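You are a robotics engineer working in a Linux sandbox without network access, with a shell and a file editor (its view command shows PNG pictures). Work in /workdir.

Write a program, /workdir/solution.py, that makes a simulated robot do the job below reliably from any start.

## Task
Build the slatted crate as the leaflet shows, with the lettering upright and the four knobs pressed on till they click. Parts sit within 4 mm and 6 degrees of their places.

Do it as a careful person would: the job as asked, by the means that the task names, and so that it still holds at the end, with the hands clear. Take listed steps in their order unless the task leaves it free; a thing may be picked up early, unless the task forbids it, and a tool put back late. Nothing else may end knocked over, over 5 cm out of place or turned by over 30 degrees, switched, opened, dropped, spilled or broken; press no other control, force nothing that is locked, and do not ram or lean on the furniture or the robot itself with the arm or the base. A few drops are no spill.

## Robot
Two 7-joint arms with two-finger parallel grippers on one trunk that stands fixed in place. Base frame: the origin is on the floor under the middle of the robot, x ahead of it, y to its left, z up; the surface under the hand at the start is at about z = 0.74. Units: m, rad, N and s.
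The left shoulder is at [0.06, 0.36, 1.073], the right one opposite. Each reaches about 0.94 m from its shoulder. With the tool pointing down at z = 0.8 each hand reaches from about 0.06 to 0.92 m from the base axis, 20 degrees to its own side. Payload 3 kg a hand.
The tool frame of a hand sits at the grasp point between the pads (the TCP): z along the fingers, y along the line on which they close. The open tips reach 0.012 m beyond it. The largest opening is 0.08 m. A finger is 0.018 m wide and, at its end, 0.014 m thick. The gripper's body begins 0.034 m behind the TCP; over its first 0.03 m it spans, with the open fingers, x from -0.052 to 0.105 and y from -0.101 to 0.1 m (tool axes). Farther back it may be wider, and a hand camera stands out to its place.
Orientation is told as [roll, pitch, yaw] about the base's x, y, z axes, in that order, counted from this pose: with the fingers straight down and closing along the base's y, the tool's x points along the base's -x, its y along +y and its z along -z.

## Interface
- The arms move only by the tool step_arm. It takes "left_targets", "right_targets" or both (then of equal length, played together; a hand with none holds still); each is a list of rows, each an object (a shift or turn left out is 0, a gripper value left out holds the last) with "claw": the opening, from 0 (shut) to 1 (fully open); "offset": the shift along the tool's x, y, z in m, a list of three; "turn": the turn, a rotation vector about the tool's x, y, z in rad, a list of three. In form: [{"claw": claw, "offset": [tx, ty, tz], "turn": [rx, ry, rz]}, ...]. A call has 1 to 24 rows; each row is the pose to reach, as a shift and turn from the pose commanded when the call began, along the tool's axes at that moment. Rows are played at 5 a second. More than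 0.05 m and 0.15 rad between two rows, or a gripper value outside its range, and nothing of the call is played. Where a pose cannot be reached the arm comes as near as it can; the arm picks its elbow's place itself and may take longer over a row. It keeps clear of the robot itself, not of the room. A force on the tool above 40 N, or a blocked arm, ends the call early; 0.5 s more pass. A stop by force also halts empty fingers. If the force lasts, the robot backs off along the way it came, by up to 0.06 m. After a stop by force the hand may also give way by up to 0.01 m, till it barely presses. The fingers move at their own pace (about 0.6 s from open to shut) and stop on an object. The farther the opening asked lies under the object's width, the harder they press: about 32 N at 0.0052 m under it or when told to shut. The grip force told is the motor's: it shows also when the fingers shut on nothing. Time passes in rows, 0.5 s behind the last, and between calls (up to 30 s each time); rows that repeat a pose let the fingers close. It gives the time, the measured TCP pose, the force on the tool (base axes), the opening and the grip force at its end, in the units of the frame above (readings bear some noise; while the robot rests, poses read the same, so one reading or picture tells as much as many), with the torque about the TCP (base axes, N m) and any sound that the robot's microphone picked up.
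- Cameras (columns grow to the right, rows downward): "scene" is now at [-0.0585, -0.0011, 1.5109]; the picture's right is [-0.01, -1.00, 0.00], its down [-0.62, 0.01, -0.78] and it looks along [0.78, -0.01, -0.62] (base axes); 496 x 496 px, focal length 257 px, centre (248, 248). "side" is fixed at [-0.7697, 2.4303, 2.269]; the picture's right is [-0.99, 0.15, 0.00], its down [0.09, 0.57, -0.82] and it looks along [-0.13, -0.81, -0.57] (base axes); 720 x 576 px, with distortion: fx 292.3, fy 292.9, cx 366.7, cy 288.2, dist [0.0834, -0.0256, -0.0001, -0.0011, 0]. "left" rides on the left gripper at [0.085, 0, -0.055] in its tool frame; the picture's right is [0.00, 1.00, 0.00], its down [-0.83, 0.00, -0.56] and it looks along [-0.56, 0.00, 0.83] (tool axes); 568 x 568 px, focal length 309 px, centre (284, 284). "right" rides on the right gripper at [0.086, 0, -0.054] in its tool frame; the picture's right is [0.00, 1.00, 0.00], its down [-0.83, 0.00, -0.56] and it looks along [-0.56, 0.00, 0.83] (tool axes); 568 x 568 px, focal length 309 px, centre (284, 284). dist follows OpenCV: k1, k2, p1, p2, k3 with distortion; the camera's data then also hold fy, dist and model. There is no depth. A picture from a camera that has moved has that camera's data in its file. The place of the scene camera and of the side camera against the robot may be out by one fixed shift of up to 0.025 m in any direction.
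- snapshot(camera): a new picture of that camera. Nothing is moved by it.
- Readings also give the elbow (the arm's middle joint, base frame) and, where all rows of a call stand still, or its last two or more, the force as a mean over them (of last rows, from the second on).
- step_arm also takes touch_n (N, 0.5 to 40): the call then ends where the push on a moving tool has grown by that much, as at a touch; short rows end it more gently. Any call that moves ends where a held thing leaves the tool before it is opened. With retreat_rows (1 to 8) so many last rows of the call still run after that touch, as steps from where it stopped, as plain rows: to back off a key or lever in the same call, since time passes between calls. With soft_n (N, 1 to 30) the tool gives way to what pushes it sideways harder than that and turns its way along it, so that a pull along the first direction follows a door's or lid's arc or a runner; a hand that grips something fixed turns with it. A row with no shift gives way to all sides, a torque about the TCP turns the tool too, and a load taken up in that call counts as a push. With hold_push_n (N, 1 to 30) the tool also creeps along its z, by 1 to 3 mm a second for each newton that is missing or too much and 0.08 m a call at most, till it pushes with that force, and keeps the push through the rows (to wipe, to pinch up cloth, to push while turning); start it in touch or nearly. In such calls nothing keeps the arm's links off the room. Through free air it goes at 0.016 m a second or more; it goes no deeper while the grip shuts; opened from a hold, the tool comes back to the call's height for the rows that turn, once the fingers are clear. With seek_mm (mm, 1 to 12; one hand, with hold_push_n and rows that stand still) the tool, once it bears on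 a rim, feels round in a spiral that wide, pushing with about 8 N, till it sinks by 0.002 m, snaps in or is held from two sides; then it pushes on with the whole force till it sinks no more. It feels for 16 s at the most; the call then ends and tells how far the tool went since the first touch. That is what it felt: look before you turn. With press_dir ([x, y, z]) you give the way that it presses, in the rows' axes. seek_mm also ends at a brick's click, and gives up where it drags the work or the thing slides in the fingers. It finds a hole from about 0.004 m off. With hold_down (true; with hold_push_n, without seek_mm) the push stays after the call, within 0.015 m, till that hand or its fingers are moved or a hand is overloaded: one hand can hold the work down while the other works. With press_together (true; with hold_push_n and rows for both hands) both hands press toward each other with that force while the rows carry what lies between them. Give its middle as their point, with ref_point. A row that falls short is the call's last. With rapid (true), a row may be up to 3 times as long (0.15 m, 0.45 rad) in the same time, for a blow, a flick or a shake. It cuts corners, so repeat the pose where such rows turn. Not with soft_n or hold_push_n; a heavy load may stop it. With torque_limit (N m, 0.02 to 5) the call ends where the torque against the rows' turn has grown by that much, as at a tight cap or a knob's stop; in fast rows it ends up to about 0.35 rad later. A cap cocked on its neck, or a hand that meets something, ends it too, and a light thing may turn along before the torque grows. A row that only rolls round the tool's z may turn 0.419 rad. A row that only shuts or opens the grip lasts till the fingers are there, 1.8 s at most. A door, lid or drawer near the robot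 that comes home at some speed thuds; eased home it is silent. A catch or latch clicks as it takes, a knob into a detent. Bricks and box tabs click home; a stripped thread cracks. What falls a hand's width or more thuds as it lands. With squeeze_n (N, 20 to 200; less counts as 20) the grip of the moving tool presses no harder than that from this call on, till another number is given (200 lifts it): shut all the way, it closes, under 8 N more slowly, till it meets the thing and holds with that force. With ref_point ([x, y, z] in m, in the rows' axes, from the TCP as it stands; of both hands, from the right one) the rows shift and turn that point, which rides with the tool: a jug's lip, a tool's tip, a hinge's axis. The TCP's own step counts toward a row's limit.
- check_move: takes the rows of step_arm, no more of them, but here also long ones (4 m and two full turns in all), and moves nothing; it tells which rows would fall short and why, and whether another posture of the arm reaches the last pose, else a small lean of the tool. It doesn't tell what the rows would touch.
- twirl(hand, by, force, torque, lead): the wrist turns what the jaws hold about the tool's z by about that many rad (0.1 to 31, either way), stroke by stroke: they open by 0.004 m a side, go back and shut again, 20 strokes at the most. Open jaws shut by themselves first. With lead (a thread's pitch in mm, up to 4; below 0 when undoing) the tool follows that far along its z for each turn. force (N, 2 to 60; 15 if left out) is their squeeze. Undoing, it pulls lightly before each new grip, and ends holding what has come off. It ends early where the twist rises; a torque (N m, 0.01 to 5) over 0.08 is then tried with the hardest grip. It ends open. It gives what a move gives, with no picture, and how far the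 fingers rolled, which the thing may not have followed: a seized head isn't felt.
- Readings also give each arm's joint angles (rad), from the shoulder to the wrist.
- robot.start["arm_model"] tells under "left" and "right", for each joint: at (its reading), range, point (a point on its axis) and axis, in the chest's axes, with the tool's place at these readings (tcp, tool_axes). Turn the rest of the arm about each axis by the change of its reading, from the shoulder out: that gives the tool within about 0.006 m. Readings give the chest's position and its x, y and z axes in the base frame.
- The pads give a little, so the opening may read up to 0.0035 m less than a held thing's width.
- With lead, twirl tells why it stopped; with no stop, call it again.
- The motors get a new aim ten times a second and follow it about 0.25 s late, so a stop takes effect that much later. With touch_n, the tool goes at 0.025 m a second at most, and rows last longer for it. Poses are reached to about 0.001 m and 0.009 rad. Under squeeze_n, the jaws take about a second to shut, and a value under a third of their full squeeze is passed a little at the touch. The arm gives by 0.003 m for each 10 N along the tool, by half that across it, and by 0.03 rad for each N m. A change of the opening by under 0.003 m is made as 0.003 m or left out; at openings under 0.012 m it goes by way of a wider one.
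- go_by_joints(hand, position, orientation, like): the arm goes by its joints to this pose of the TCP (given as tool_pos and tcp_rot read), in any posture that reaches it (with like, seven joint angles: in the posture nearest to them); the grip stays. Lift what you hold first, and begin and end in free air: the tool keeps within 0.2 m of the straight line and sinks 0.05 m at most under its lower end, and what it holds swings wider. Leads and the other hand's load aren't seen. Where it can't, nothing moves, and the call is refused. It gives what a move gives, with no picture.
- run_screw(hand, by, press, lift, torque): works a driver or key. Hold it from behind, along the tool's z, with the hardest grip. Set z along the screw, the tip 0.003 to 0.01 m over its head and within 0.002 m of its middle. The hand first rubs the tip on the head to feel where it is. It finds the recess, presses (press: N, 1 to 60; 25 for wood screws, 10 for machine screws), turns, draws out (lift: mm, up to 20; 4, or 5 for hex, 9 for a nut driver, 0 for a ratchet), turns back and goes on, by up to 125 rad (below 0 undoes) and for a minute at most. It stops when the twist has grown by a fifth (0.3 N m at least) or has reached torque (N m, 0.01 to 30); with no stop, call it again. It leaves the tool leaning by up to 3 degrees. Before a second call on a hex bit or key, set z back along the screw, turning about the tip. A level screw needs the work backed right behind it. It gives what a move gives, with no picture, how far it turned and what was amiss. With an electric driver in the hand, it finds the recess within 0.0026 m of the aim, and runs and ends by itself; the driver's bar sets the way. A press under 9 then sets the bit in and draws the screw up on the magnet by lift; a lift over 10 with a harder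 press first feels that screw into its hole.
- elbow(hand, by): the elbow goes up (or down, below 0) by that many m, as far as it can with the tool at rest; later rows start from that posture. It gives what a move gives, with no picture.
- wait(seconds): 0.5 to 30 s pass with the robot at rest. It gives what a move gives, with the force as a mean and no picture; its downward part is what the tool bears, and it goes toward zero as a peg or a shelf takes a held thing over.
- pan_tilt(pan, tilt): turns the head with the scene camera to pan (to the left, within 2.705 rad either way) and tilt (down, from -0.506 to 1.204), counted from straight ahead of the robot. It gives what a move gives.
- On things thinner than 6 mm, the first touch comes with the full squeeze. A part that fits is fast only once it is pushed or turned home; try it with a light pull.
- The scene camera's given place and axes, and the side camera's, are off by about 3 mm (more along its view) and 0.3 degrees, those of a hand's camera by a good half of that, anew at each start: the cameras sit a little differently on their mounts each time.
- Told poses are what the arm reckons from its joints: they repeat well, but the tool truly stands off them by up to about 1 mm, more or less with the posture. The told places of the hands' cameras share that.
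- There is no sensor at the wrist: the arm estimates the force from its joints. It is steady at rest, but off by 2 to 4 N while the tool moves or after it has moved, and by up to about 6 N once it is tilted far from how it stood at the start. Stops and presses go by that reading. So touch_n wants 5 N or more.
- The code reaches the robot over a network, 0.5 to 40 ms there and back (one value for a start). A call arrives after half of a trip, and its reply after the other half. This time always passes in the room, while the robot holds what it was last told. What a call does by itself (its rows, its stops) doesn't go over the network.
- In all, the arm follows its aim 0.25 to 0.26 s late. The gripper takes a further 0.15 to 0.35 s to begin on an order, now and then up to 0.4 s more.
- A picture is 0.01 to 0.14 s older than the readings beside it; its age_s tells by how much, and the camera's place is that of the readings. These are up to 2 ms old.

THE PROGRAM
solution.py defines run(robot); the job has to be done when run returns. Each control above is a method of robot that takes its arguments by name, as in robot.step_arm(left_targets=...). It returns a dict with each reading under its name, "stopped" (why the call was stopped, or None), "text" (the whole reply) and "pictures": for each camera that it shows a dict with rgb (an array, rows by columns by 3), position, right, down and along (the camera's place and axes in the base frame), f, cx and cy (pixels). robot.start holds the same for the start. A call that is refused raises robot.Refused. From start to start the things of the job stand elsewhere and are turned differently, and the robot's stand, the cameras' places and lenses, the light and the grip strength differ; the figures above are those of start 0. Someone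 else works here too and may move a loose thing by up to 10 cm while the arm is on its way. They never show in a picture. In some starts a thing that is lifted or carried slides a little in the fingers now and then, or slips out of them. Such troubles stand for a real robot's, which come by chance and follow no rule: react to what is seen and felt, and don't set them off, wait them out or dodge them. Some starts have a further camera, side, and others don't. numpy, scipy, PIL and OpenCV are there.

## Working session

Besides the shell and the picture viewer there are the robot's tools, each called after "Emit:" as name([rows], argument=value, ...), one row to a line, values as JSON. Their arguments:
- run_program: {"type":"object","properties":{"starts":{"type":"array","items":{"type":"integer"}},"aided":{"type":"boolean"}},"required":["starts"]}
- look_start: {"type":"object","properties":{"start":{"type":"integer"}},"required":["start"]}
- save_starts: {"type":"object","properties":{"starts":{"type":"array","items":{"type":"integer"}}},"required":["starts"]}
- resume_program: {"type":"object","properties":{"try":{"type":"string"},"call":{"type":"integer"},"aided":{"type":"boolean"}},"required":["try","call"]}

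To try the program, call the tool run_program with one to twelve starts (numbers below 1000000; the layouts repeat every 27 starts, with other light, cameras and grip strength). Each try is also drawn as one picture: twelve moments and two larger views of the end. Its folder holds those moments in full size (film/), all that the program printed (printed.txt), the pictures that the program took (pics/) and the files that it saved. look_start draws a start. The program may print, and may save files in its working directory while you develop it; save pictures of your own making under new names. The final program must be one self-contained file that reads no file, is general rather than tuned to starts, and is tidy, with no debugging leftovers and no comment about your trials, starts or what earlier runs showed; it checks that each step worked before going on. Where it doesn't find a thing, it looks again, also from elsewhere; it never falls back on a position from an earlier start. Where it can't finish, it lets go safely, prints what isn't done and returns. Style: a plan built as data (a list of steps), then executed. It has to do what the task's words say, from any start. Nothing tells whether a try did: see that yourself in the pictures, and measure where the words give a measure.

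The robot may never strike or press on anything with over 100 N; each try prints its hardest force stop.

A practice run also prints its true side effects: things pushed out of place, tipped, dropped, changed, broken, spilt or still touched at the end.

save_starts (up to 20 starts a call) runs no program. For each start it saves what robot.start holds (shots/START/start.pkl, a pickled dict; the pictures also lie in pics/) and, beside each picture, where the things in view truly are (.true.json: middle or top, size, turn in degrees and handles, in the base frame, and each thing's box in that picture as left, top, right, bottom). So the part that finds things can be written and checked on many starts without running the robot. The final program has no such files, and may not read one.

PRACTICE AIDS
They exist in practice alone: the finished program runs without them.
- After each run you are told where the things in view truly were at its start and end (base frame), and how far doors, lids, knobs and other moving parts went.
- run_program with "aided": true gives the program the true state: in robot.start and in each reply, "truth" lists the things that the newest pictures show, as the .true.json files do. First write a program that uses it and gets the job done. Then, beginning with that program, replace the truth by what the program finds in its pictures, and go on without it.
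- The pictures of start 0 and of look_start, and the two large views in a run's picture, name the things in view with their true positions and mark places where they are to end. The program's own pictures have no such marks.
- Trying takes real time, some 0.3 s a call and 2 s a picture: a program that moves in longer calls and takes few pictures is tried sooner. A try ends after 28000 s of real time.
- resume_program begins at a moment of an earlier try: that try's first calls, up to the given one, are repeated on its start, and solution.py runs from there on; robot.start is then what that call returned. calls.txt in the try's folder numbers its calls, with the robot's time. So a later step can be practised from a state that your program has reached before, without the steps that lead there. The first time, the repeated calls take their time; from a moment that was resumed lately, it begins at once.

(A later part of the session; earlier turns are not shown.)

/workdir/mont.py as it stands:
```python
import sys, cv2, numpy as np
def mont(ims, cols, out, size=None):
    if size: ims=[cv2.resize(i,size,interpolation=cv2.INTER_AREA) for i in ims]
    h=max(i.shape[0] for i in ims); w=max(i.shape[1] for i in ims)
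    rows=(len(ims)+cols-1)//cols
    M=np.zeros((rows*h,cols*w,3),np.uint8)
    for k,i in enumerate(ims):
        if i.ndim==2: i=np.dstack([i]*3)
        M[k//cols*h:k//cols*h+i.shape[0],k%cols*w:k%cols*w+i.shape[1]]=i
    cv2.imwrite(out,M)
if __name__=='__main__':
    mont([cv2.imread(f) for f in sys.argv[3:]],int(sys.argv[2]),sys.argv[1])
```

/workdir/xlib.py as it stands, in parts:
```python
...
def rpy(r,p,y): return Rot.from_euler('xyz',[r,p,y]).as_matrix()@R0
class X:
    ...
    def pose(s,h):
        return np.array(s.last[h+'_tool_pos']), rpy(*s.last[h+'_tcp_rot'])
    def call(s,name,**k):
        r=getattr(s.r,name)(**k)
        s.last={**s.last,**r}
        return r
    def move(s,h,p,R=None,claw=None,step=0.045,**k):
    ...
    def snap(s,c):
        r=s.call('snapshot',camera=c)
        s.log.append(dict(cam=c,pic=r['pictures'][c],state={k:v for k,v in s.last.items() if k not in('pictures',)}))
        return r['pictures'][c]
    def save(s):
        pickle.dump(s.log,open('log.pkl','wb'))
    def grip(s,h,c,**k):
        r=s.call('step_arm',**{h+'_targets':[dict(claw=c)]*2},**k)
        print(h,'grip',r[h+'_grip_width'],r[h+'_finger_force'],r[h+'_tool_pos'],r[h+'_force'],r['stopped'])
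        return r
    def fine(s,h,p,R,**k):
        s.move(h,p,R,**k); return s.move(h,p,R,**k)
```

Emit:
run_program(starts=[0], aided=true)

```text
start 0: the program ran to its end; ended at 61 s after 55 calls; force stops 0; side effects: kd long2 is still touched; picture: runs/004_start0/film.png
truly, at the start (base frame, m): slatted crate floor middle [0.729, 0.048, 0.752], turned -92.0 degrees; corner post middle [0.773, -0.152, 0.81], turned -89.0 degrees; corner post middle [0.774, -0.218, 0.81], turned -89.0 degrees; corner post middle [0.775, -0.284, 0.81], turned -89.0 degrees; corner post middle [0.775, -0.35, 0.81], turned -89.0 degrees; long plain slat middle [0.578, 0.348, 0.766], turned -101.0 degrees; long plain slat middle [0.615, 0.341, 0.766], turned -101.0 degrees; long green slat middle [0.653, 0.334, 0.766], turned -101.0 degrees; long green slat middle [0.69, 0.327, 0.766], turned -101.0 degrees; short plain slat middle [0.76, 0.385, 0.766], turned -85.0 degrees; short plain slat middle [0.797, 0.389, 0.766], turned -85.0 degrees; short green slat middle [0.835, 0.392, 0.766], turned -85.0 degrees; short green slat middle [0.873, 0.396, 0.766], turned -85.0 degrees; carrying bar middle [0.594, -0.412, 0.746], turned 42.0 degrees; carrying bar middle [0.661, -0.202, 0.746], turned -92.0 degrees; post knob middle [0.596, 0.113, 0.75], turned -15.0 degrees
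truly, at the end (base frame, m): slatted crate floor middle [0.665, 0.047, 0.752], turned -94.0 degrees; corner post middle [0.585, -0.056, 0.81], turned -93.0 degrees; corner post middle [0.774, -0.217, 0.81], turned -89.0 degrees; corner post middle [0.775, -0.284, 0.81], turned -89.0 degrees; corner post middle [0.775, -0.35, 0.81], turned -89.0 degrees; long plain slat middle [0.578, 0.348, 0.766], turned -101.0 degrees; long plain slat middle [0.615, 0.341, 0.766], turned -101.0 degrees; long green slat middle [0.499, 0.102, 1.042], turned 0.0 degrees; long green slat middle [0.69, 0.327, 0.766], turned -101.0 degrees; short plain slat middle [0.76, 0.385, 0.766], turned -85.0 degrees; short plain slat middle [0.797, 0.389, 0.766], turned -85.0 degrees; short green slat middle [0.835, 0.392, 0.766], turned -85.0 degrees; short green slat middle [0.873, 0.396, 0.766], turned -85.0 degrees; carrying bar middle [0.594, -0.412, 0.746], turned 42.0 degrees; carrying bar middle [0.661, -0.202, 0.746], turned -92.0 degrees; post knob middle [0.566, 0.114, 0.75], turned -13.0 degrees
e: 0.0
left_joint angles: [0.023, -0.138, -0.002, 2.313, 0.0, 0.965, -1.55]
left_elbow: [0.098, 0.3588, 1.3971]
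right_tool_pos: [0.5828, -0.0571, 0.8479]
right_tcp_rot: [0.005, 0.002, -0.042]
right_force: [1.4, -0.1, -0.9]
right_wrist_torque: [0.15, 0.04, -0.29]
right_grip_width: 0.0256
right_finger_force: 31.9
right_joint angles: [0.401, 0.49, 0.124, 2.016, -0.089, 0.641, 0.625]
right_elbow: [0.259, -0.264, 1.3131]
right joints allow a turn about the tool's z of: [2.094, -4.887]
chest position: [-0.0, 0.0, 1.073]
chest axes: [[1.0, 0.0, 0.0], [0.0, 1.0, 0.0], [0.0, 0.0, 1.0]]
head pan, tilt: [-0.01, 0.674]
right grip 0.0797 0.1 [0.5825, -0.0569, 0.8478] [1.0, -0.6, -0.9] None
right to [ 0.5828 -0.0571  0.9479] at [0.5822, -0.0566, 0.9476] [0.006, -0.002, -0.038] F [-0.2, 1.2, -1.7] w 0.0797 None []
right to [ 0.5  -0.35  1.  ] at [0.4999, -0.3508, 1.0012] [0.009, -0.004, -0.038] F [0.2, 0.8, -0.4] w 0.0797 None []
left to [ 0.5828 -0.0371  0.96  ] at [0.5832, -0.0368, 0.9616] [0.002, -0.002, -1.569] F [-1.1, 0.2, 0.3] w 0.08 None []
left to [ 0.5828 -0.0571  0.9   ] at [0.5819, -0.0566, 0.899] [0.002, 0.0, -1.569] F [-1.4, 0.5, 1.1] w 0.08 None []
left to [ 0.5828 -0.1021  0.9   ] at [0.5825, -0.1026, 0.8999] [-0.003, 0.302, -1.573] F [-1.0, 0.7, 0.3] w 0.08 None []
left to [ 0.6128 -0.0871  0.89  ] at [0.6125, -0.0871, 0.89] [-0.002, 0.0, -0.803] F [-1.5, 0.3, 0.8] w 0.08 None []
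left to [0.55 0.35 1.  ] at [0.5497, 0.3484, 1.0001] [-0.003, 0.0, -1.567] F [-1.3, -0.5, 0.2] w 0.08 None []
left to [0.653 0.334 0.83 ] at [0.6536, 0.335, 0.8309] [0.002, 0.002, -1.76] F [-1.4, 0.0, -0.4] w 0.0277 None []
left to [0.653 0.334 0.775] at [0.6521, 0.3342, 0.7749] [0.002, 0.002, -1.768] F [-0.7, -0.3, 0.0] w 0.0277 None []
left to [0.653 0.334 0.775] at [0.6533, 0.3339, 0.7747] [0.002, 0.002, -1.759] F [-1.0, -0.4, 0.3] w 0.0277 None []
left grip 0.006 31.8 [0.6532, 0.3339, 0.7746] [-0.8, -0.6, 0.1] None
left to [0.653 0.334 0.83 ] at [0.6534, 0.3345, 0.8303] [-0.005, 0.0, -1.759] F [-0.9, 0.9, -0.8] w 0.006 None []
left to [0.5  0.1  1.05] at [0.4985, 0.1015, 1.0506] [-0.004, -0.002, -0.005] F [-0.8, -0.9, 0.4] w 0.006 None []
right to [ 0.5 -0.3  1. ] at [0.4999, -0.3002, 1.0003] [0.003, 0.0, 1.569] F [0.2, -0.1, -1.7] w 0.0797 None []
right to [ 0.5  -0.02  1.05] at [0.5001, -0.0191, 1.0505] [-0.009, -0.967, 1.578] F [-2.5, -0.7, 1.8] w 0.0797 None []
right to [0.57 0.06 1.03] at [0.57, 0.0596, 1.0285] [0.003, -0.97, 1.571] F [-3.6, -1.2, 1.8] w 0.0797 None []
```

```bash
cd /workdir; grep  '^left to\|^right to\|grip \|stop\|sound' runs/004_start0/printed.txt | cut -c1-200 | head -18; python3 -c "
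from mont import *
import pickle
L=pickle.load(open('runs/004_start0/log.pkl','rb'))
ims=[l['pic']['rgb'][::-1,::-1,::-1] for l in L]
print(len(ims))
mont([ims[i] for i in (1,4,6,7,11,12,13,14,16,18,19,20)],4,'tmp/b.png')
"
```

```text
right to [ 0.773 -0.152  0.93 ] at [0.7722, -0.1517, 0.9293] [-0.005, 0.005, 0.017] F [0.0, -0.2, -1.2] w 0.08 None []
right to [ 0.773 -0.152  0.848] at [0.7741, -0.1509, 0.8488] [0.005, 0.0, 0.018] F [-0.3, 0.2, -1.9] w 0.08 None []
right to [ 0.773 -0.152  0.848] at [0.7735, -0.1528, 0.848] [0.002, -0.002, 0.016] F [0.8, -0.7, -1.2] w 0.08 None []
right grip 0.0256 31.9 [0.7735, -0.1525, 0.8479] [-0.1, 0.0, -1.1] None
right to [ 0.773 -0.152  0.9  ] at [0.7726, -0.1523, 0.8994] [-0.002, -0.001, 0.016] F [-0.7, -0.3, -2.0] w 0.0256 None []
right to [ 0.773 -0.152  1.   ] at [0.7724, -0.1524, 1.0004] [-0.002, 0.0, 0.016] F [-0.6, 0.0, -1.0] w 0.0256 None []
right to [ 0.55 -0.1   1.08] at [0.5492, -0.102, 1.0789] [0.007, 0.002, 0.005] F [-0.1, 0.4, -0.9] w 0.0256 None []
left to [0.55 0.3  1.  ] at [0.5499, 0.3002, 1.0] [0.002, 0.002, -1.569] F [-1.2, 0.8, 0.4] w 0.08 None []
left to [0.55 0.04 1.04] at [0.5496, 0.0406, 1.0411] [0.0, -0.969, -1.567] F [-1.5, 1.1, -0.3] w 0.08 None []
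left to [ 0.55 -0.05  1.02] at [0.5495, -0.0504, 1.0203] [-0.002, -0.97, -1.574] F [-1.1, 2.2, 1.4] w 0.08 None []
left to [0.55 0.1  1.04] at [0.5499, 0.1002, 1.0389] [0.005, -0.974, -1.574] F [-0.3, 0.1, 1.0] w 0.08 None []
left to [0.55 0.35 1.04] at [0.5493, 0.3498, 1.0405] [0.002, 0.0, -1.569] F [-0.6, 0.0, 0.8] w 0.08 None []
right to [ 0.6523 -0.0574  0.95  ] at [0.6522, -0.0578, 0.9503] [0.002, -0.004, -0.036] F [-1.2, 0.1, 0.5] w 0.0256 None []
right to [ 0.6523 -0.0574  0.875 ] at [0.6511, -0.0575, 0.875] [-0.007, 0.002, -0.037] F [-0.9, -0.5, -0.4] w 0.0256 None []
right to [ 0.6523 -0.0574  0.875 ] at [0.6532, -0.0579, 0.8744] [0.002, 0.005, -0.037] F [-0.7, 0.2, -1.2] w 0.0256 None []
right to [ 0.6523 -0.0574  0.84  ] at [0.6526, -0.0577, 0.8477] [0.0, 0.002, -0.028] F [0.0, -0.6, 0.6] w 0.0256 stopped in row 9 (right hand): the force on the tool changed by as much as was asked; t
stopped in row 9 (right hand): the force on the tool changed by as much as was asked; the commanded pose now lies on the row's line, as far along as the tool got
right to [ 0.5826 -0.0577  0.8477] at [0.5828, -0.0571, 0.8479] [0.005, 0.002, -0.042] F [1.4, -0.1, -0.9] w 0.0256 None []
21
```

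View /workdir/tmp/b.png

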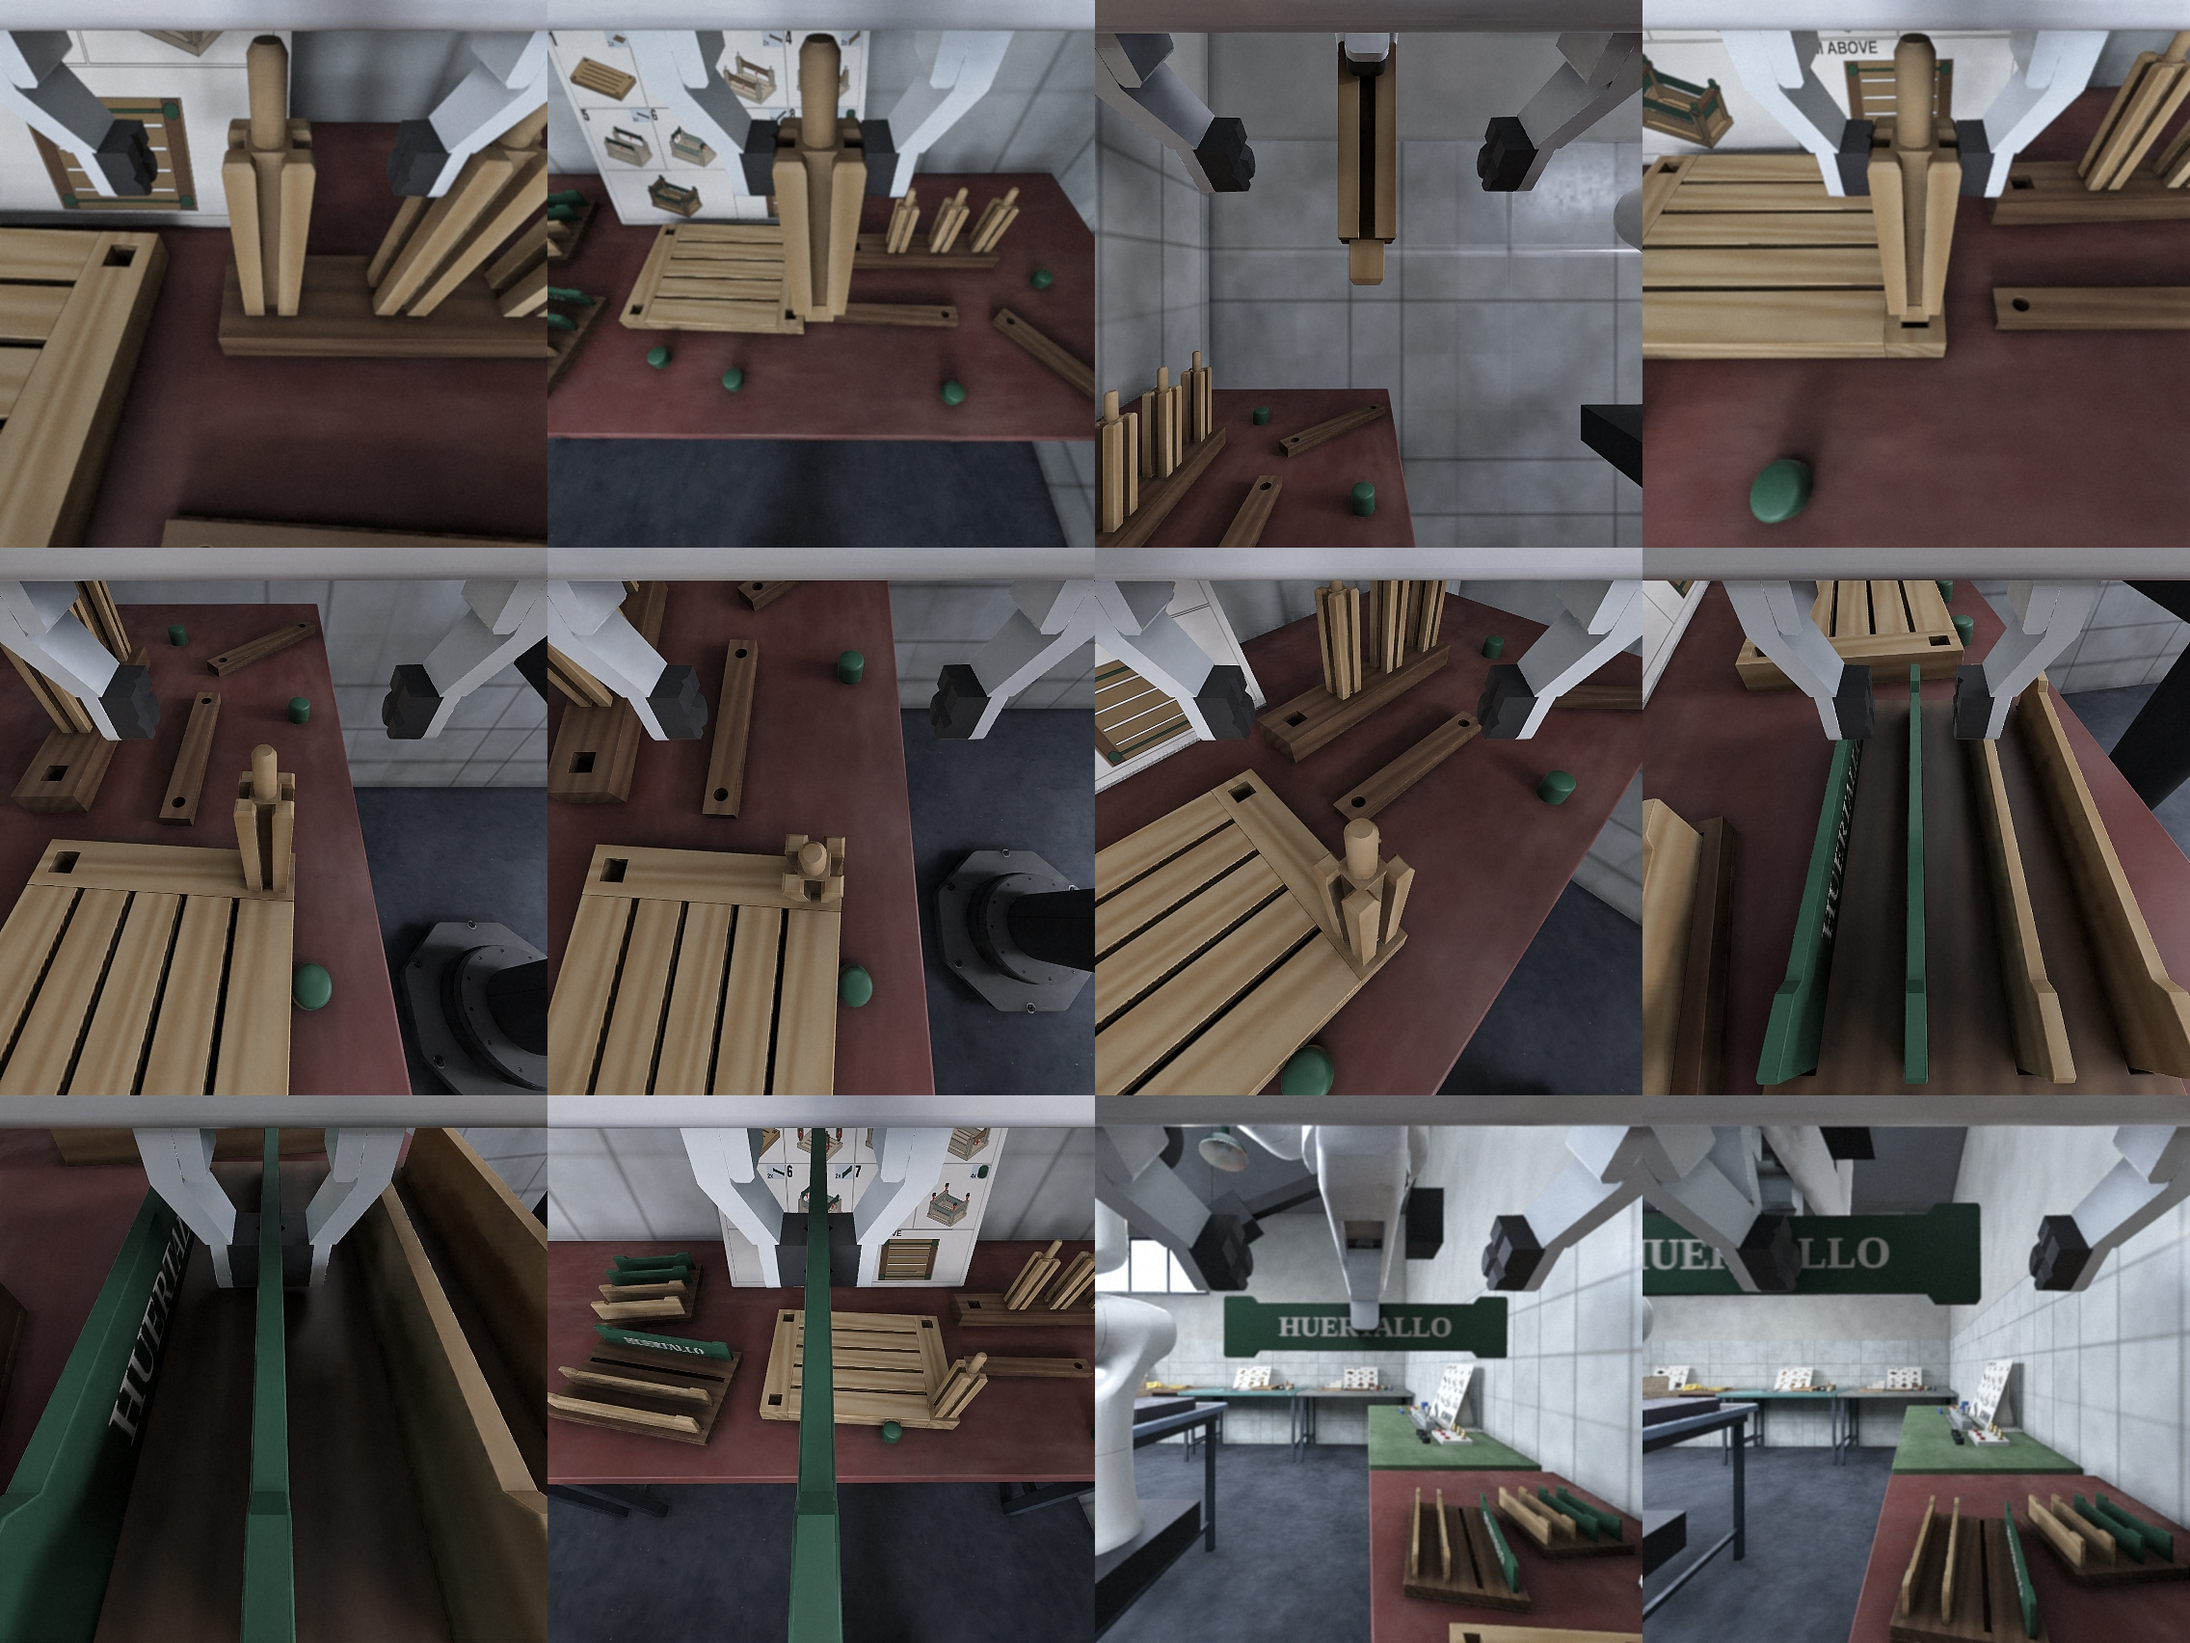

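```bash
cd /workdir; cat > dbg.py <<'E'
import pickle, numpy as np, cv2
from mont import mont
def plane(p,o,ex,ey,xr,yr,res,grid=0.005):
    X,Y=np.meshgrid(np.arange(xr[0],xr[1],res),np.arange(yr[1],yr[0],-res))
    P=np.array(o)+X[...,None]*np.array(ex)+Y[...,None]*np.array(ey)-p['position']
    w=P@p['along']; u=P@p['right']/w*p['f']+p['cx']-.5; v=P@p['down']/w*p['f']+p['cy']-.5
    im=cv2.remap(p['rgb'][:,:,::-1].copy(),u.astype('f4'),v.astype('f4'),cv2.INTER_CUBIC)
    im=np.clip(im*1.4,0,255).astype('u1')
    for x in np.arange(np.ceil(xr[0]/grid),xr[1]/grid)*grid:
        for y in np.arange(np.ceil(yr[0]/grid),yr[1]/grid)*grid:
            cv2.circle(im,(int(round((x-xr[0])/res)),int(round((yr[1]-y)/res))),1,(0,0,255) if abs(x)<1e-6 or abs(y)<1e-6 else (255,255,0),-1)
    return im
E
python3 - <<'E'
from dbg import *
L=pickle.load(open('runs/004_start0/log.pkl','rb'))
# post: tcp z 0.8479 <-> centre 0.81; shoulder at 0.764?
s=L[6]['state']; t=np.array(s['right_tool_pos']); print(t)
a=plane(L[6]['pic'],t+[0,0.013,-0.0839],(-1,0,0),(0,0,1),(-.02,.02),(-.03,.015),0.0001)
b=plane(L[6]['pic'],t+[0,0.008,-0.0839],(-1,0,0),(0,0,1),(-.02,.02),(-.03,.015),0.0001)
y=np.radians(-3);ex=(np.cos(y),np.sin(y),0);ey=(-np.sin(y),np.cos(y),0)
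c=plane(L[12]['pic'],(0.585,-0.056,0.852),ex,ey,(-.02,.02),(-.0225,.0225),0.0001)
d=plane(L[11]['pic'],(0.585,-0.056+0.013,0.852),ex,(0,0,1),(-.02,.02),(-.03,.015),0.0001)
s=L[20]['state']; t=np.array(s['left_tool_pos']); print(t)
e=plane(L[20]['pic'],t+[0.1,-0.003,-0.0086],(1,0,0),(0,0,1),(-.035,.005),(-.02,.025),0.0001)
im=lambda i:L[i]['pic']['rgb'][::-1,::-1,::-1]
f=cv2.resize(im(13)[275:388,230:330],(400,450),interpolation=cv2.INTER_CUBIC)
g=cv2.resize(im(1)[25:205,200:360],(400,450),interpolation=cv2.INTER_CUBIC)
h=cv2.resize(im(14)[430:565,100:220],(400,450),interpolation=cv2.INTER_CUBIC)
mont([a,b,c,d,e,f,g,h],4,'tmp/a.png')
E
```

```text
[ 0.5498 -0.1013  1.0798]
[0.4984 0.1017 1.051 ]
```

View /workdir/tmp/a.png

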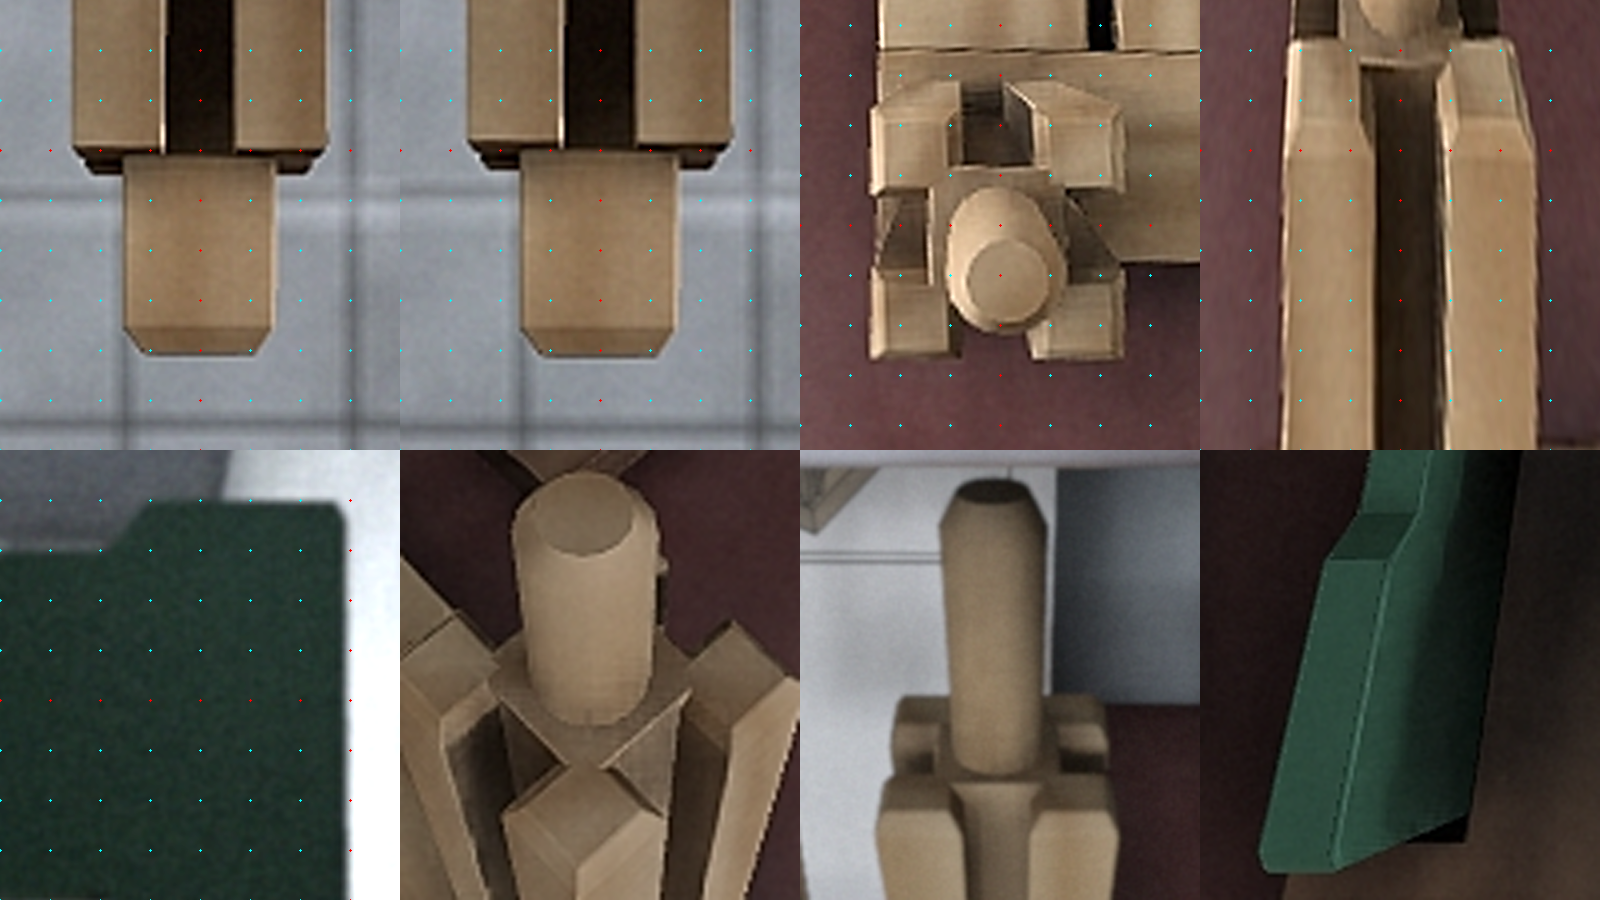

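```bash
cd /workdir; cat > truths.py <<'E'
import json,glob,numpy as np
def truth(s):
    T={}
    for f in sorted(glob.glob(f'shots/{s%27}/pics/*.true.json')):
        for t in json.load(open(f))['things']: T[(t['name'],tuple(t['centre']))]=t
    return list(T.values())
E
python3 - <<'E'
from truths import *
for s in range(27):
    T=truth(s)
    def d(t,sy): 
        v=np.array(t['centre'][:2])-[0.06,sy]; y=np.radians(t['yaw'])
        return np.hypot(*v), abs(v@[-np.sin(y),np.cos(y)])
    S=sorted([t for t in T if 'short' in t['name']],key=lambda t:t['centre'][0])
    Lg=sorted([t for t in T if 'long' in t['name']],key=lambda t:t['centre'][0])
    print(s,'short',' '.join('%.3f/%.3f'%d(t,.36) for t in S[::3]),'gap %.3f'%(S[0]['centre'][0]-Lg[-1]['centre'][0]),'order',''.join(t['name'].split()[1][0] for t in Lg+S),'posts %.3f'%max(d(t,-.36)[0] for t in T if 'corner' in t['name']),'bars',' '.join('%.3f/%.3f'%d(t,-.36) for t in T if 'bar' in t['name']))
E
cat xlib.py - > solution.py <<'E'
def tr(x,n):
    x.snap('scene')
    print([ (t['centre'],t['yaw'],t['tilt']) for t in x.last['truth'] if n in t['name']])
def run(robot):
    x=X(robot)
    R=rpy(0,0,np.radians(-85))
    x.move('left',[0.76,0.385,0.86],R,claw=0.3)
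    x.fine('left',[0.76,0.385,0.775],R)
    x.grip('left',0)
    r=x.move('left',[0.79,0.385,0.775],R,step=0.004,touch_n=10); 
    tr(x,'short')
    x.grip('left',0.3); p,_=x.pose('left'); x.move('left',p+[0,0,0.1]); x.snap('left')
    R=rpy(0,-0.7,0.2)
    x.move('right',[0.655,-0.202,0.80],R,claw=0)
    x.move('right',[0.655,-0.202,0.75],R,touch_n=5)
    p,R=x.pose('right'); d=R.T@[-0.05,0,0]
    r=x.call('step_arm',right_targets=[dict(offset=list(d*i/10)) for i in range(1,11)],hold_push_n=5,press_dir=list(R.T@[0,0,-1])); print(r['text'])
    tr(x,'bar')
    p,R=x.pose('right'); x.move('right',p+[0,0,0.15])
    R=rpy(0,0,0)
    x.move('right',[0.72,0.048,0.93],R,claw=0.9)
    x.move('right',[0.725,0.048,0.79],R)
    x.move('right',[0.725,0.048,0.76],R,touch_n=5)
    p,R=x.pose('right'); d=R.T@[-0.03,0,0]
    r=x.call('step_arm',right_targets=[dict(offset=list(d*i/10)) for i in range(1,11)],hold_push_n=15); print(r['text'])
    tr(x,'floor')
    r=x.call('step_arm',right_targets=[dict(turn=[0,0,0.02*i]) for i in range(1,11)],hold_push_n=15); print(r['right_force'],r['right_wrist_torque'])
    tr(x,'floor')
    p,R=x.pose('right'); x.move('right',p+[0,0,0.15])
    x.save()
E
```

```text
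0 short 0.700/0.700 0.814/0.813 gap 0.070 order ppggppgg posts 0.743 bars 0.537/0.396 0.621/0.595
1 short 0.739/0.678 0.844/0.792 gap 0.101 order ppggppgg posts 0.793 bars 0.595/0.587 0.793/0.195
2 short 0.769/0.729 0.877/0.843 gap 0.125 order ppggppgg posts 0.775 bars 0.527/0.308 0.688/0.596
3 short 0.775/0.774 0.889/0.888 gap 0.136 order ppggppgg posts 0.778 bars 0.617/0.549 0.676/0.653
4 short 0.742/0.742 0.856/0.856 gap 0.107 order ppggppgg posts 0.761 bars 0.562/0.326 0.581/0.202
5 short 0.684/0.682 0.797/0.796 gap 0.063 order ppggppgg posts 0.720 bars 0.608/0.603 0.585/0.557
6 short 0.721/0.707 0.833/0.820 gap 0.106 order ppggppgg posts 0.756 bars 0.841/0.770 0.575/0.573
7 short 0.761/0.712 0.869/0.827 gap 0.147 order ppggppgg posts 0.729 bars 0.504/0.493 0.631/0.608
8 short 0.705/0.704 0.818/0.818 gap 0.075 order ppggppgg posts 0.739 bars 0.604/0.597 0.543/0.543
9 short 0.744/0.558 0.832/0.672 gap 0.121 order ppggppgg posts 0.755 bars 0.564/0.496 0.672/0.654
10 short 0.723/0.723 0.837/0.837 gap 0.048 order ppggppgg posts 0.788 bars 0.600/0.596 0.547/0.546
11 short 0.722/0.693 0.832/0.807 gap 0.102 order ppggppgg posts 0.761 bars 0.641/0.372 0.617/0.093
12 short 0.743/0.741 0.857/0.855 gap 0.119 order ppggppgg posts 0.696 bars 0.473/0.466 0.804/0.801
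13 short 0.755/0.727 0.866/0.842 gap 0.120 order ppggppgg posts 0.744 bars 0.602/0.512 0.633/0.548
14 short 0.772/0.763 0.885/0.877 gap 0.112 order ppggppgg posts 0.785 bars 0.612/0.612 0.538/0.536
15 short 0.765/0.742 0.876/0.856 gap 0.133 order ppggppgg posts 0.761 bars 0.503/0.492 0.671/0.671
16 short 0.741/0.700 0.849/0.814 gap 0.100 order ppggppgg posts 0.750 bars 0.608/0.590 0.582/0.249
17 short 0.689/0.688 0.803/0.802 gap 0.069 order ppggppgg posts 0.763 bars 0.554/0.484 0.650/0.646
18 short 0.740/0.740 0.854/0.854 gap 0.100 order ppggppgg posts 0.750 bars 0.605/0.604 0.818/0.817
19 short 0.754/0.718 0.864/0.832 gap 0.117 order ppggppgg posts 0.779 bars 0.558/0.553 0.842/0.813
20 short 0.696/0.671 0.806/0.785 gap 0.075 order ppggppgg posts 0.761 bars 0.602/0.063 0.655/0.625
21 short 0.708/0.657 0.815/0.771 gap 0.081 order ppggppgg posts 0.752 bars 0.604/0.566 0.666/0.646
22 short 0.779/0.779 0.892/0.892 gap 0.106 order ppggppgg posts 0.737 bars 0.687/0.652 0.597/0.587
23 short 0.771/0.753 0.882/0.866 gap 0.131 order ppggppgg posts 0.793 bars 0.684/0.657 0.590/0.589
24 short 0.697/0.686 0.809/0.800 gap 0.064 order ppggppgg posts 0.761 bars 0.574/0.572 0.882/0.880
25 short 0.714/0.693 0.825/0.806 gap 0.096 order ppggppgg posts 0.755 bars 0.851/0.837 0.633/0.633
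26 short 0.715/0.678 0.824/0.793 gap 0.100 order ppggppgg posts 0.750 bars 0.632/0.587 0.556/0.555
```

Emit:
run_program(starts=[0], aided=true)

```text
start 0: the program ran to its end; ended at 28 s after 22 calls; force stops 0; side effects: none; picture: runs/005_start0/film.png
truly, at the start (base frame, m): slatted crate floor middle [0.729, 0.048, 0.752], turned -92.0 degrees; corner post middle [0.773, -0.152, 0.81], turned -89.0 degrees; corner post middle [0.774, -0.218, 0.81], turned -89.0 degrees; corner post middle [0.775, -0.284, 0.81], turned -89.0 degrees; corner post middle [0.775, -0.35, 0.81], turned -89.0 degrees; long plain slat middle [0.578, 0.348, 0.766], turned -101.0 degrees; long plain slat middle [0.615, 0.341, 0.766], turned -101.0 degrees; long green slat middle [0.653, 0.334, 0.766], turned -101.0 degrees; long green slat middle [0.69, 0.327, 0.766], turned -101.0 degrees; short plain slat middle [0.76, 0.385, 0.766], turned -85.0 degrees; short plain slat middle [0.797, 0.389, 0.766], turned -85.0 degrees; short green slat middle [0.835, 0.392, 0.766], turned -85.0 degrees; short green slat middle [0.873, 0.396, 0.766], turned -85.0 degrees; carrying bar middle [0.594, -0.412, 0.746], turned 42.0 degrees; carrying bar middle [0.661, -0.202, 0.746], turned -92.0 degrees; post knob middle [0.596, 0.113, 0.75], turned -15.0 degrees
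truly, at the end (base frame, m): slatted crate floor middle [0.71, 0.05, 0.752], turned -93.0 degrees; corner post middle [0.773, -0.152, 0.81], turned -89.0 degrees; corner post middle [0.774, -0.218, 0.81], turned -89.0 degrees; corner post middle [0.775, -0.284, 0.81], turned -89.0 degrees; corner post middle [0.775, -0.35, 0.81], turned -89.0 degrees; long plain slat middle [0.578, 0.348, 0.766], turned -101.0 degrees; long plain slat middle [0.615, 0.341, 0.766], turned -101.0 degrees; long green slat middle [0.653, 0.334, 0.766], turned -101.0 degrees; long green slat middle [0.69, 0.327, 0.766], turned -101.0 degrees; short plain slat middle [0.79, 0.386, 0.766], turned -85.0 degrees; short plain slat middle [0.826, 0.389, 0.766], turned -85.0 degrees; short green slat middle [0.864, 0.393, 0.766], turned -85.0 degrees; short green slat middle [0.902, 0.396, 0.766], turned -85.0 degrees; carrying bar middle [0.594, -0.412, 0.746], turned 42.0 degrees; carrying bar middle [0.659, -0.202, 0.746], turned -91.0 degrees; post knob middle [0.596, 0.113, 0.75], turned -15.0 degrees
.134, 0.791, 0.131, 1.403, -0.108, 0.953, -1.461]
left_elbow: [0.3408, 0.3871, 1.2369]
right_tool_pos: [0.6482, -0.2011, 0.7668]
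right_tcp_rot: [-0.005, -0.696, 0.204]
right_force: [2.1, 1.6, 2.7]
right_wrist_torque: [-0.12, -0.03, -0.11]
right_grip_width: 0.0
right_finger_force: 24.8
right_joint angles: [0.578, 0.815, -0.354, 2.234, -0.206, -0.579, 0.431]
right_elbow: [0.3131, -0.229, 1.2331]
right hand out of reach, approached as far as the arm can: row 2 (row 2: joint 6 at its end (1 is at the shoulder); short by 0.002 m and 0.0 rad)
right joints allow a turn about the tool's z of: [2.094, -3.665]
chest position: [-0.0001, 0.0001, 1.073]
chest axes: [[1.0, 0.0, 0.0001], [0.0, 1.0, -0.0001], [-0.0001, 0.0001, 1.0]]
head pan, tilt: [-0.01, 0.674]
[([0.594, -0.412, 0.746], 42.0, 0), ([0.659, -0.203, 0.746], -91.0, 0)]
right to [ 0.6482 -0.2011  0.9168] at [0.6466, -0.2026, 0.9139] [-0.006, -0.695, 0.202] F [0.4, 0.8, -1.1] w 0.0 None []
right to [0.72  0.048 0.93 ] at [0.72, 0.0481, 0.9308] [0.0, -0.004, 0.004] F [-0.8, -0.2, -0.8] w 0.0722 None []
right to [0.725 0.048 0.79 ] at [0.7259, 0.0485, 0.7908] [0.002, -0.003, -0.003] F [0.1, 0.2, 0.3] w 0.0722 None []
right to [0.725 0.048 0.76 ] at [0.7243, 0.0486, 0.776] [0.0, 0.0, -0.003] F [0.0, -0.7, 0.2] w 0.0722 stopped in row 1 (right hand): the force on the tool changed by as much as was asked; the commanded pose now lies on the row's line, as far along as the tool got []
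t: 24.0
left_tool_pos: [0.7902, 0.3846, 0.875]
left_tcp_rot: [0.002, -0.004, -1.484]
left_force: [-1.0, 0.5, 1.2]
left_wrist_torque: [0.01, -0.12, 0.06]
left_grip_width: 0.024
left_finger_force: 0.1
left_joint angles: [-0.134, 0.792, 0.131, 1.403, -0.11, 0.953, -1.461]
left_elbow: [0.3408, 0.3871, 1.2369]
right_tool_pos: [0.6973, 0.0509, 0.776]
right_tcp_rot: [0.0, -0.005, -0.002]
right_force: [0.9, -0.1, 15.5]
right_wrist_torque: [-0.07, 0.11, -0.02]
right_grip_width: 0.0722
right_finger_force: 0.3
right_joint angles: [0.686, 1.075, -0.171, 1.166, 0.187, 0.911, 0.492]
right_elbow: [0.314, -0.17, 1.1521]
right joints allow a turn about the tool's z of: [1.745, -4.538]
chest position: [-0.0003, -0.0001, 1.073]
chest axes: [[1.0, 0.0, 0.0004], [0.0, 1.0, 0.0001], [-0.0004, -0.0001, 1.0]]
head pan, tilt: [-0.01, 0.674]
[([0.711, 0.05, 0.752], -93.0, 0)]
[3.2, 0.9, 14.4] [-0.16, 0.22, 0.22]
[([0.711, 0.05, 0.752], -93.0, 0)]
right to [0.6973 0.0502 0.926 ] at [0.6957, 0.0481, 0.9158] [0.0, 0.0, -0.199] F [-0.3, 0.3, -0.7] w 0.0722 None []
```

```bash
cd /workdir; grep  '^left to\|^right to\|grip \|stop\|sound\|^\[\|push' runs/005_start0/printed.txt | cut -c1-220
```

```text
left to [0.76  0.385 0.86 ] at [0.7601, 0.385, 0.8604] [0.0, 0.002, -1.485] F [-2.3, 0.3, -0.2] w 0.0238 None []
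left to [0.76  0.385 0.775] at [0.7599, 0.3852, 0.7748] [0.0, 0.002, -1.482] F [-1.7, -0.3, 1.1] w 0.0238 None []
left to [0.76  0.385 0.775] at [0.7597, 0.3852, 0.7748] [0.0, 0.002, -1.482] F [-1.7, -0.5, 1.4] w 0.0238 None []
left grip 0.006 32.1 [0.7598, 0.385, 0.775] [-2.2, -1.1, 1.3] None
left to [0.79  0.385 0.775] at [0.7898, 0.3841, 0.7752] [0.0, -0.004, -1.484] F [-1.6, -0.5, 0.4] w 0.006 None []
[([0.79, 0.385, 0.766], -85.0, 0), ([0.826, 0.389, 0.766], -85.0, 0), ([0.864, 0.393, 0.766], -85.0, 0), ([0.902, 0.396, 0.766], -85.0, 0)]
left grip 0.024 0.0 [0.79, 0.3851, 0.775] [-1.3, -0.8, 0.4] None
left to [0.79   0.3851 0.875 ] at [0.7897, 0.3846, 0.875] [0.0, -0.005, -1.482] F [-0.7, -0.1, -0.4] w 0.024 None []
right to [ 0.655 -0.202  0.8  ] at [0.6546, -0.2018, 0.8001] [0.003, -0.698, 0.201] F [-0.2, 0.5, -1.4] w 0.0 None []
right to [ 0.655 -0.202  0.75 ] at [0.6553, -0.202, 0.7668] [0.002, -0.7, 0.201] F [0.6, 0.1, 0.0] w 0.0 stopped in row 2 (right hand): the force on the tool changed by as much as was asked; the commanded pose now lies o
[([0.594, -0.412, 0.746], 42.0, 0), ([0.659, -0.203, 0.746], -91.0, 0)]
right to [ 0.6482 -0.2011  0.9168] at [0.6466, -0.2026, 0.9139] [-0.006, -0.695, 0.202] F [0.4, 0.8, -1.1] w 0.0 None []
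right to [0.72  0.048 0.93 ] at [0.72, 0.0481, 0.9308] [0.0, -0.004, 0.004] F [-0.8, -0.2, -0.8] w 0.0722 None []
right to [0.725 0.048 0.79 ] at [0.7259, 0.0485, 0.7908] [0.002, -0.003, -0.003] F [0.1, 0.2, 0.3] w 0.0722 None []
right to [0.725 0.048 0.76 ] at [0.7243, 0.0486, 0.776] [0.0, 0.0, -0.003] F [0.0, -0.7, 0.2] w 0.0722 stopped in row 1 (right hand): the force on the tool changed by as much as was asked; the commanded pose now lies on 
[([0.711, 0.05, 0.752], -93.0, 0)]
[3.2, 0.9, 14.4] [-0.16, 0.22, 0.22]
[([0.711, 0.05, 0.752], -93.0, 0)]
right to [0.6973 0.0502 0.926 ] at [0.6957, 0.0481, 0.9158] [0.0, 0.0, -0.199] F [-0.3, 0.3, -0.7] w 0.0722 None []
```

```bash
cd /workdir; cat xlib.py - > solution.py <<'E'
def tr(x,n):
    x.snap('right')
    print([ (t['centre'],t['yaw'],t['tilt']) for t in x.last['truth'] if n in t['name']])
def run(robot):
    x=X(robot)
    h='right'
    x.move(h,[0.62,-0.2,1.0],rpy(0,0,0.0))
    P,R=x.pose(h); P0=P.copy(); R=rpy(0,0,0)
    rng=np.random.default_rng(0)
    def go(tag,d,n,hold=0,**k):
        nonlocal P
        d=np.array(d,float);P=P+d
        rows=[dict(offset=list(R.T@d*min(i,n)/n)) for i in range(1,n+1+hold)]
        r=x.call('step_arm',right_targets=rows,**k)
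        print(tag,np.round(d*1e3,1),'err',np.round((r[h+'_tool_pos']-P)*1e3,1),np.round(np.array(r[h+'_tcp_rot'])*1e3),r[h+'_joint angles'],r[h+'_force'],r['t'])
    for i in range(3): go('still',[0,0,0],1)
    for i in range(8): go('tiny',[0.0003,0,0],1)
    for i in range(6): go('small',[0,0,-0.002],1)
    for i in range(4): go('big',[0,0,0.04*(-1)**i],1)
    for i in range(4): go('bighold',[0,0,0.04*(-1)**i],1,6)
    for i in range(4): go('slow',[0,0,0.04*(-1)**i],10)
    for i in range(4): go('touch',[0,0,0.04*(-1)**i],10,touch_n=6)
    x.move(h,[0.80,-0.45,0.98],rpy(0,-0.4,-0.1),claw=0)
    x.move(h,[0.92,-0.46,0.95],rpy(0,-0.7,-0.1))
    x.move(h,[0.93,-0.46,0.80],rpy(0,-0.8,-0.1)); print(x.last['text'])
    tr(x,'bar')
    x.move(h,[0.937,-0.46,0.775],rpy(0,-0.8,-0.1)); print(x.last['text'])
    x.move(h,[0.937,-0.46,0.755],rpy(0,-0.8,-0.1),touch_n=5); print(x.last['text'])
    p,R=x.pose(h)
    x.move(h,p+[0,0,-0.001]); 
    p,R=x.pose(h)
    x.move(h,p+[-0.02,0,0],step=0.003); tr(x,'bar')
    p,R=x.pose(h)
    x.move(h,p+[-0.02,0,0],step=0.003); tr(x,'bar')
    p,R=x.pose('right'); d=R.T@[-0.03,0,0]
    r=x.call('step_arm',right_targets=[dict(offset=list(d*i/10)) for i in range(1,11)],hold_push_n=5,press_dir=list(R.T@[0,0,-1])); print(r['text'])
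    tr(x,'bar')
    p,R=x.pose('right'); x.move('right',p+[0,0,0.15])
    x.save()
E
```

```text
(no output)
```

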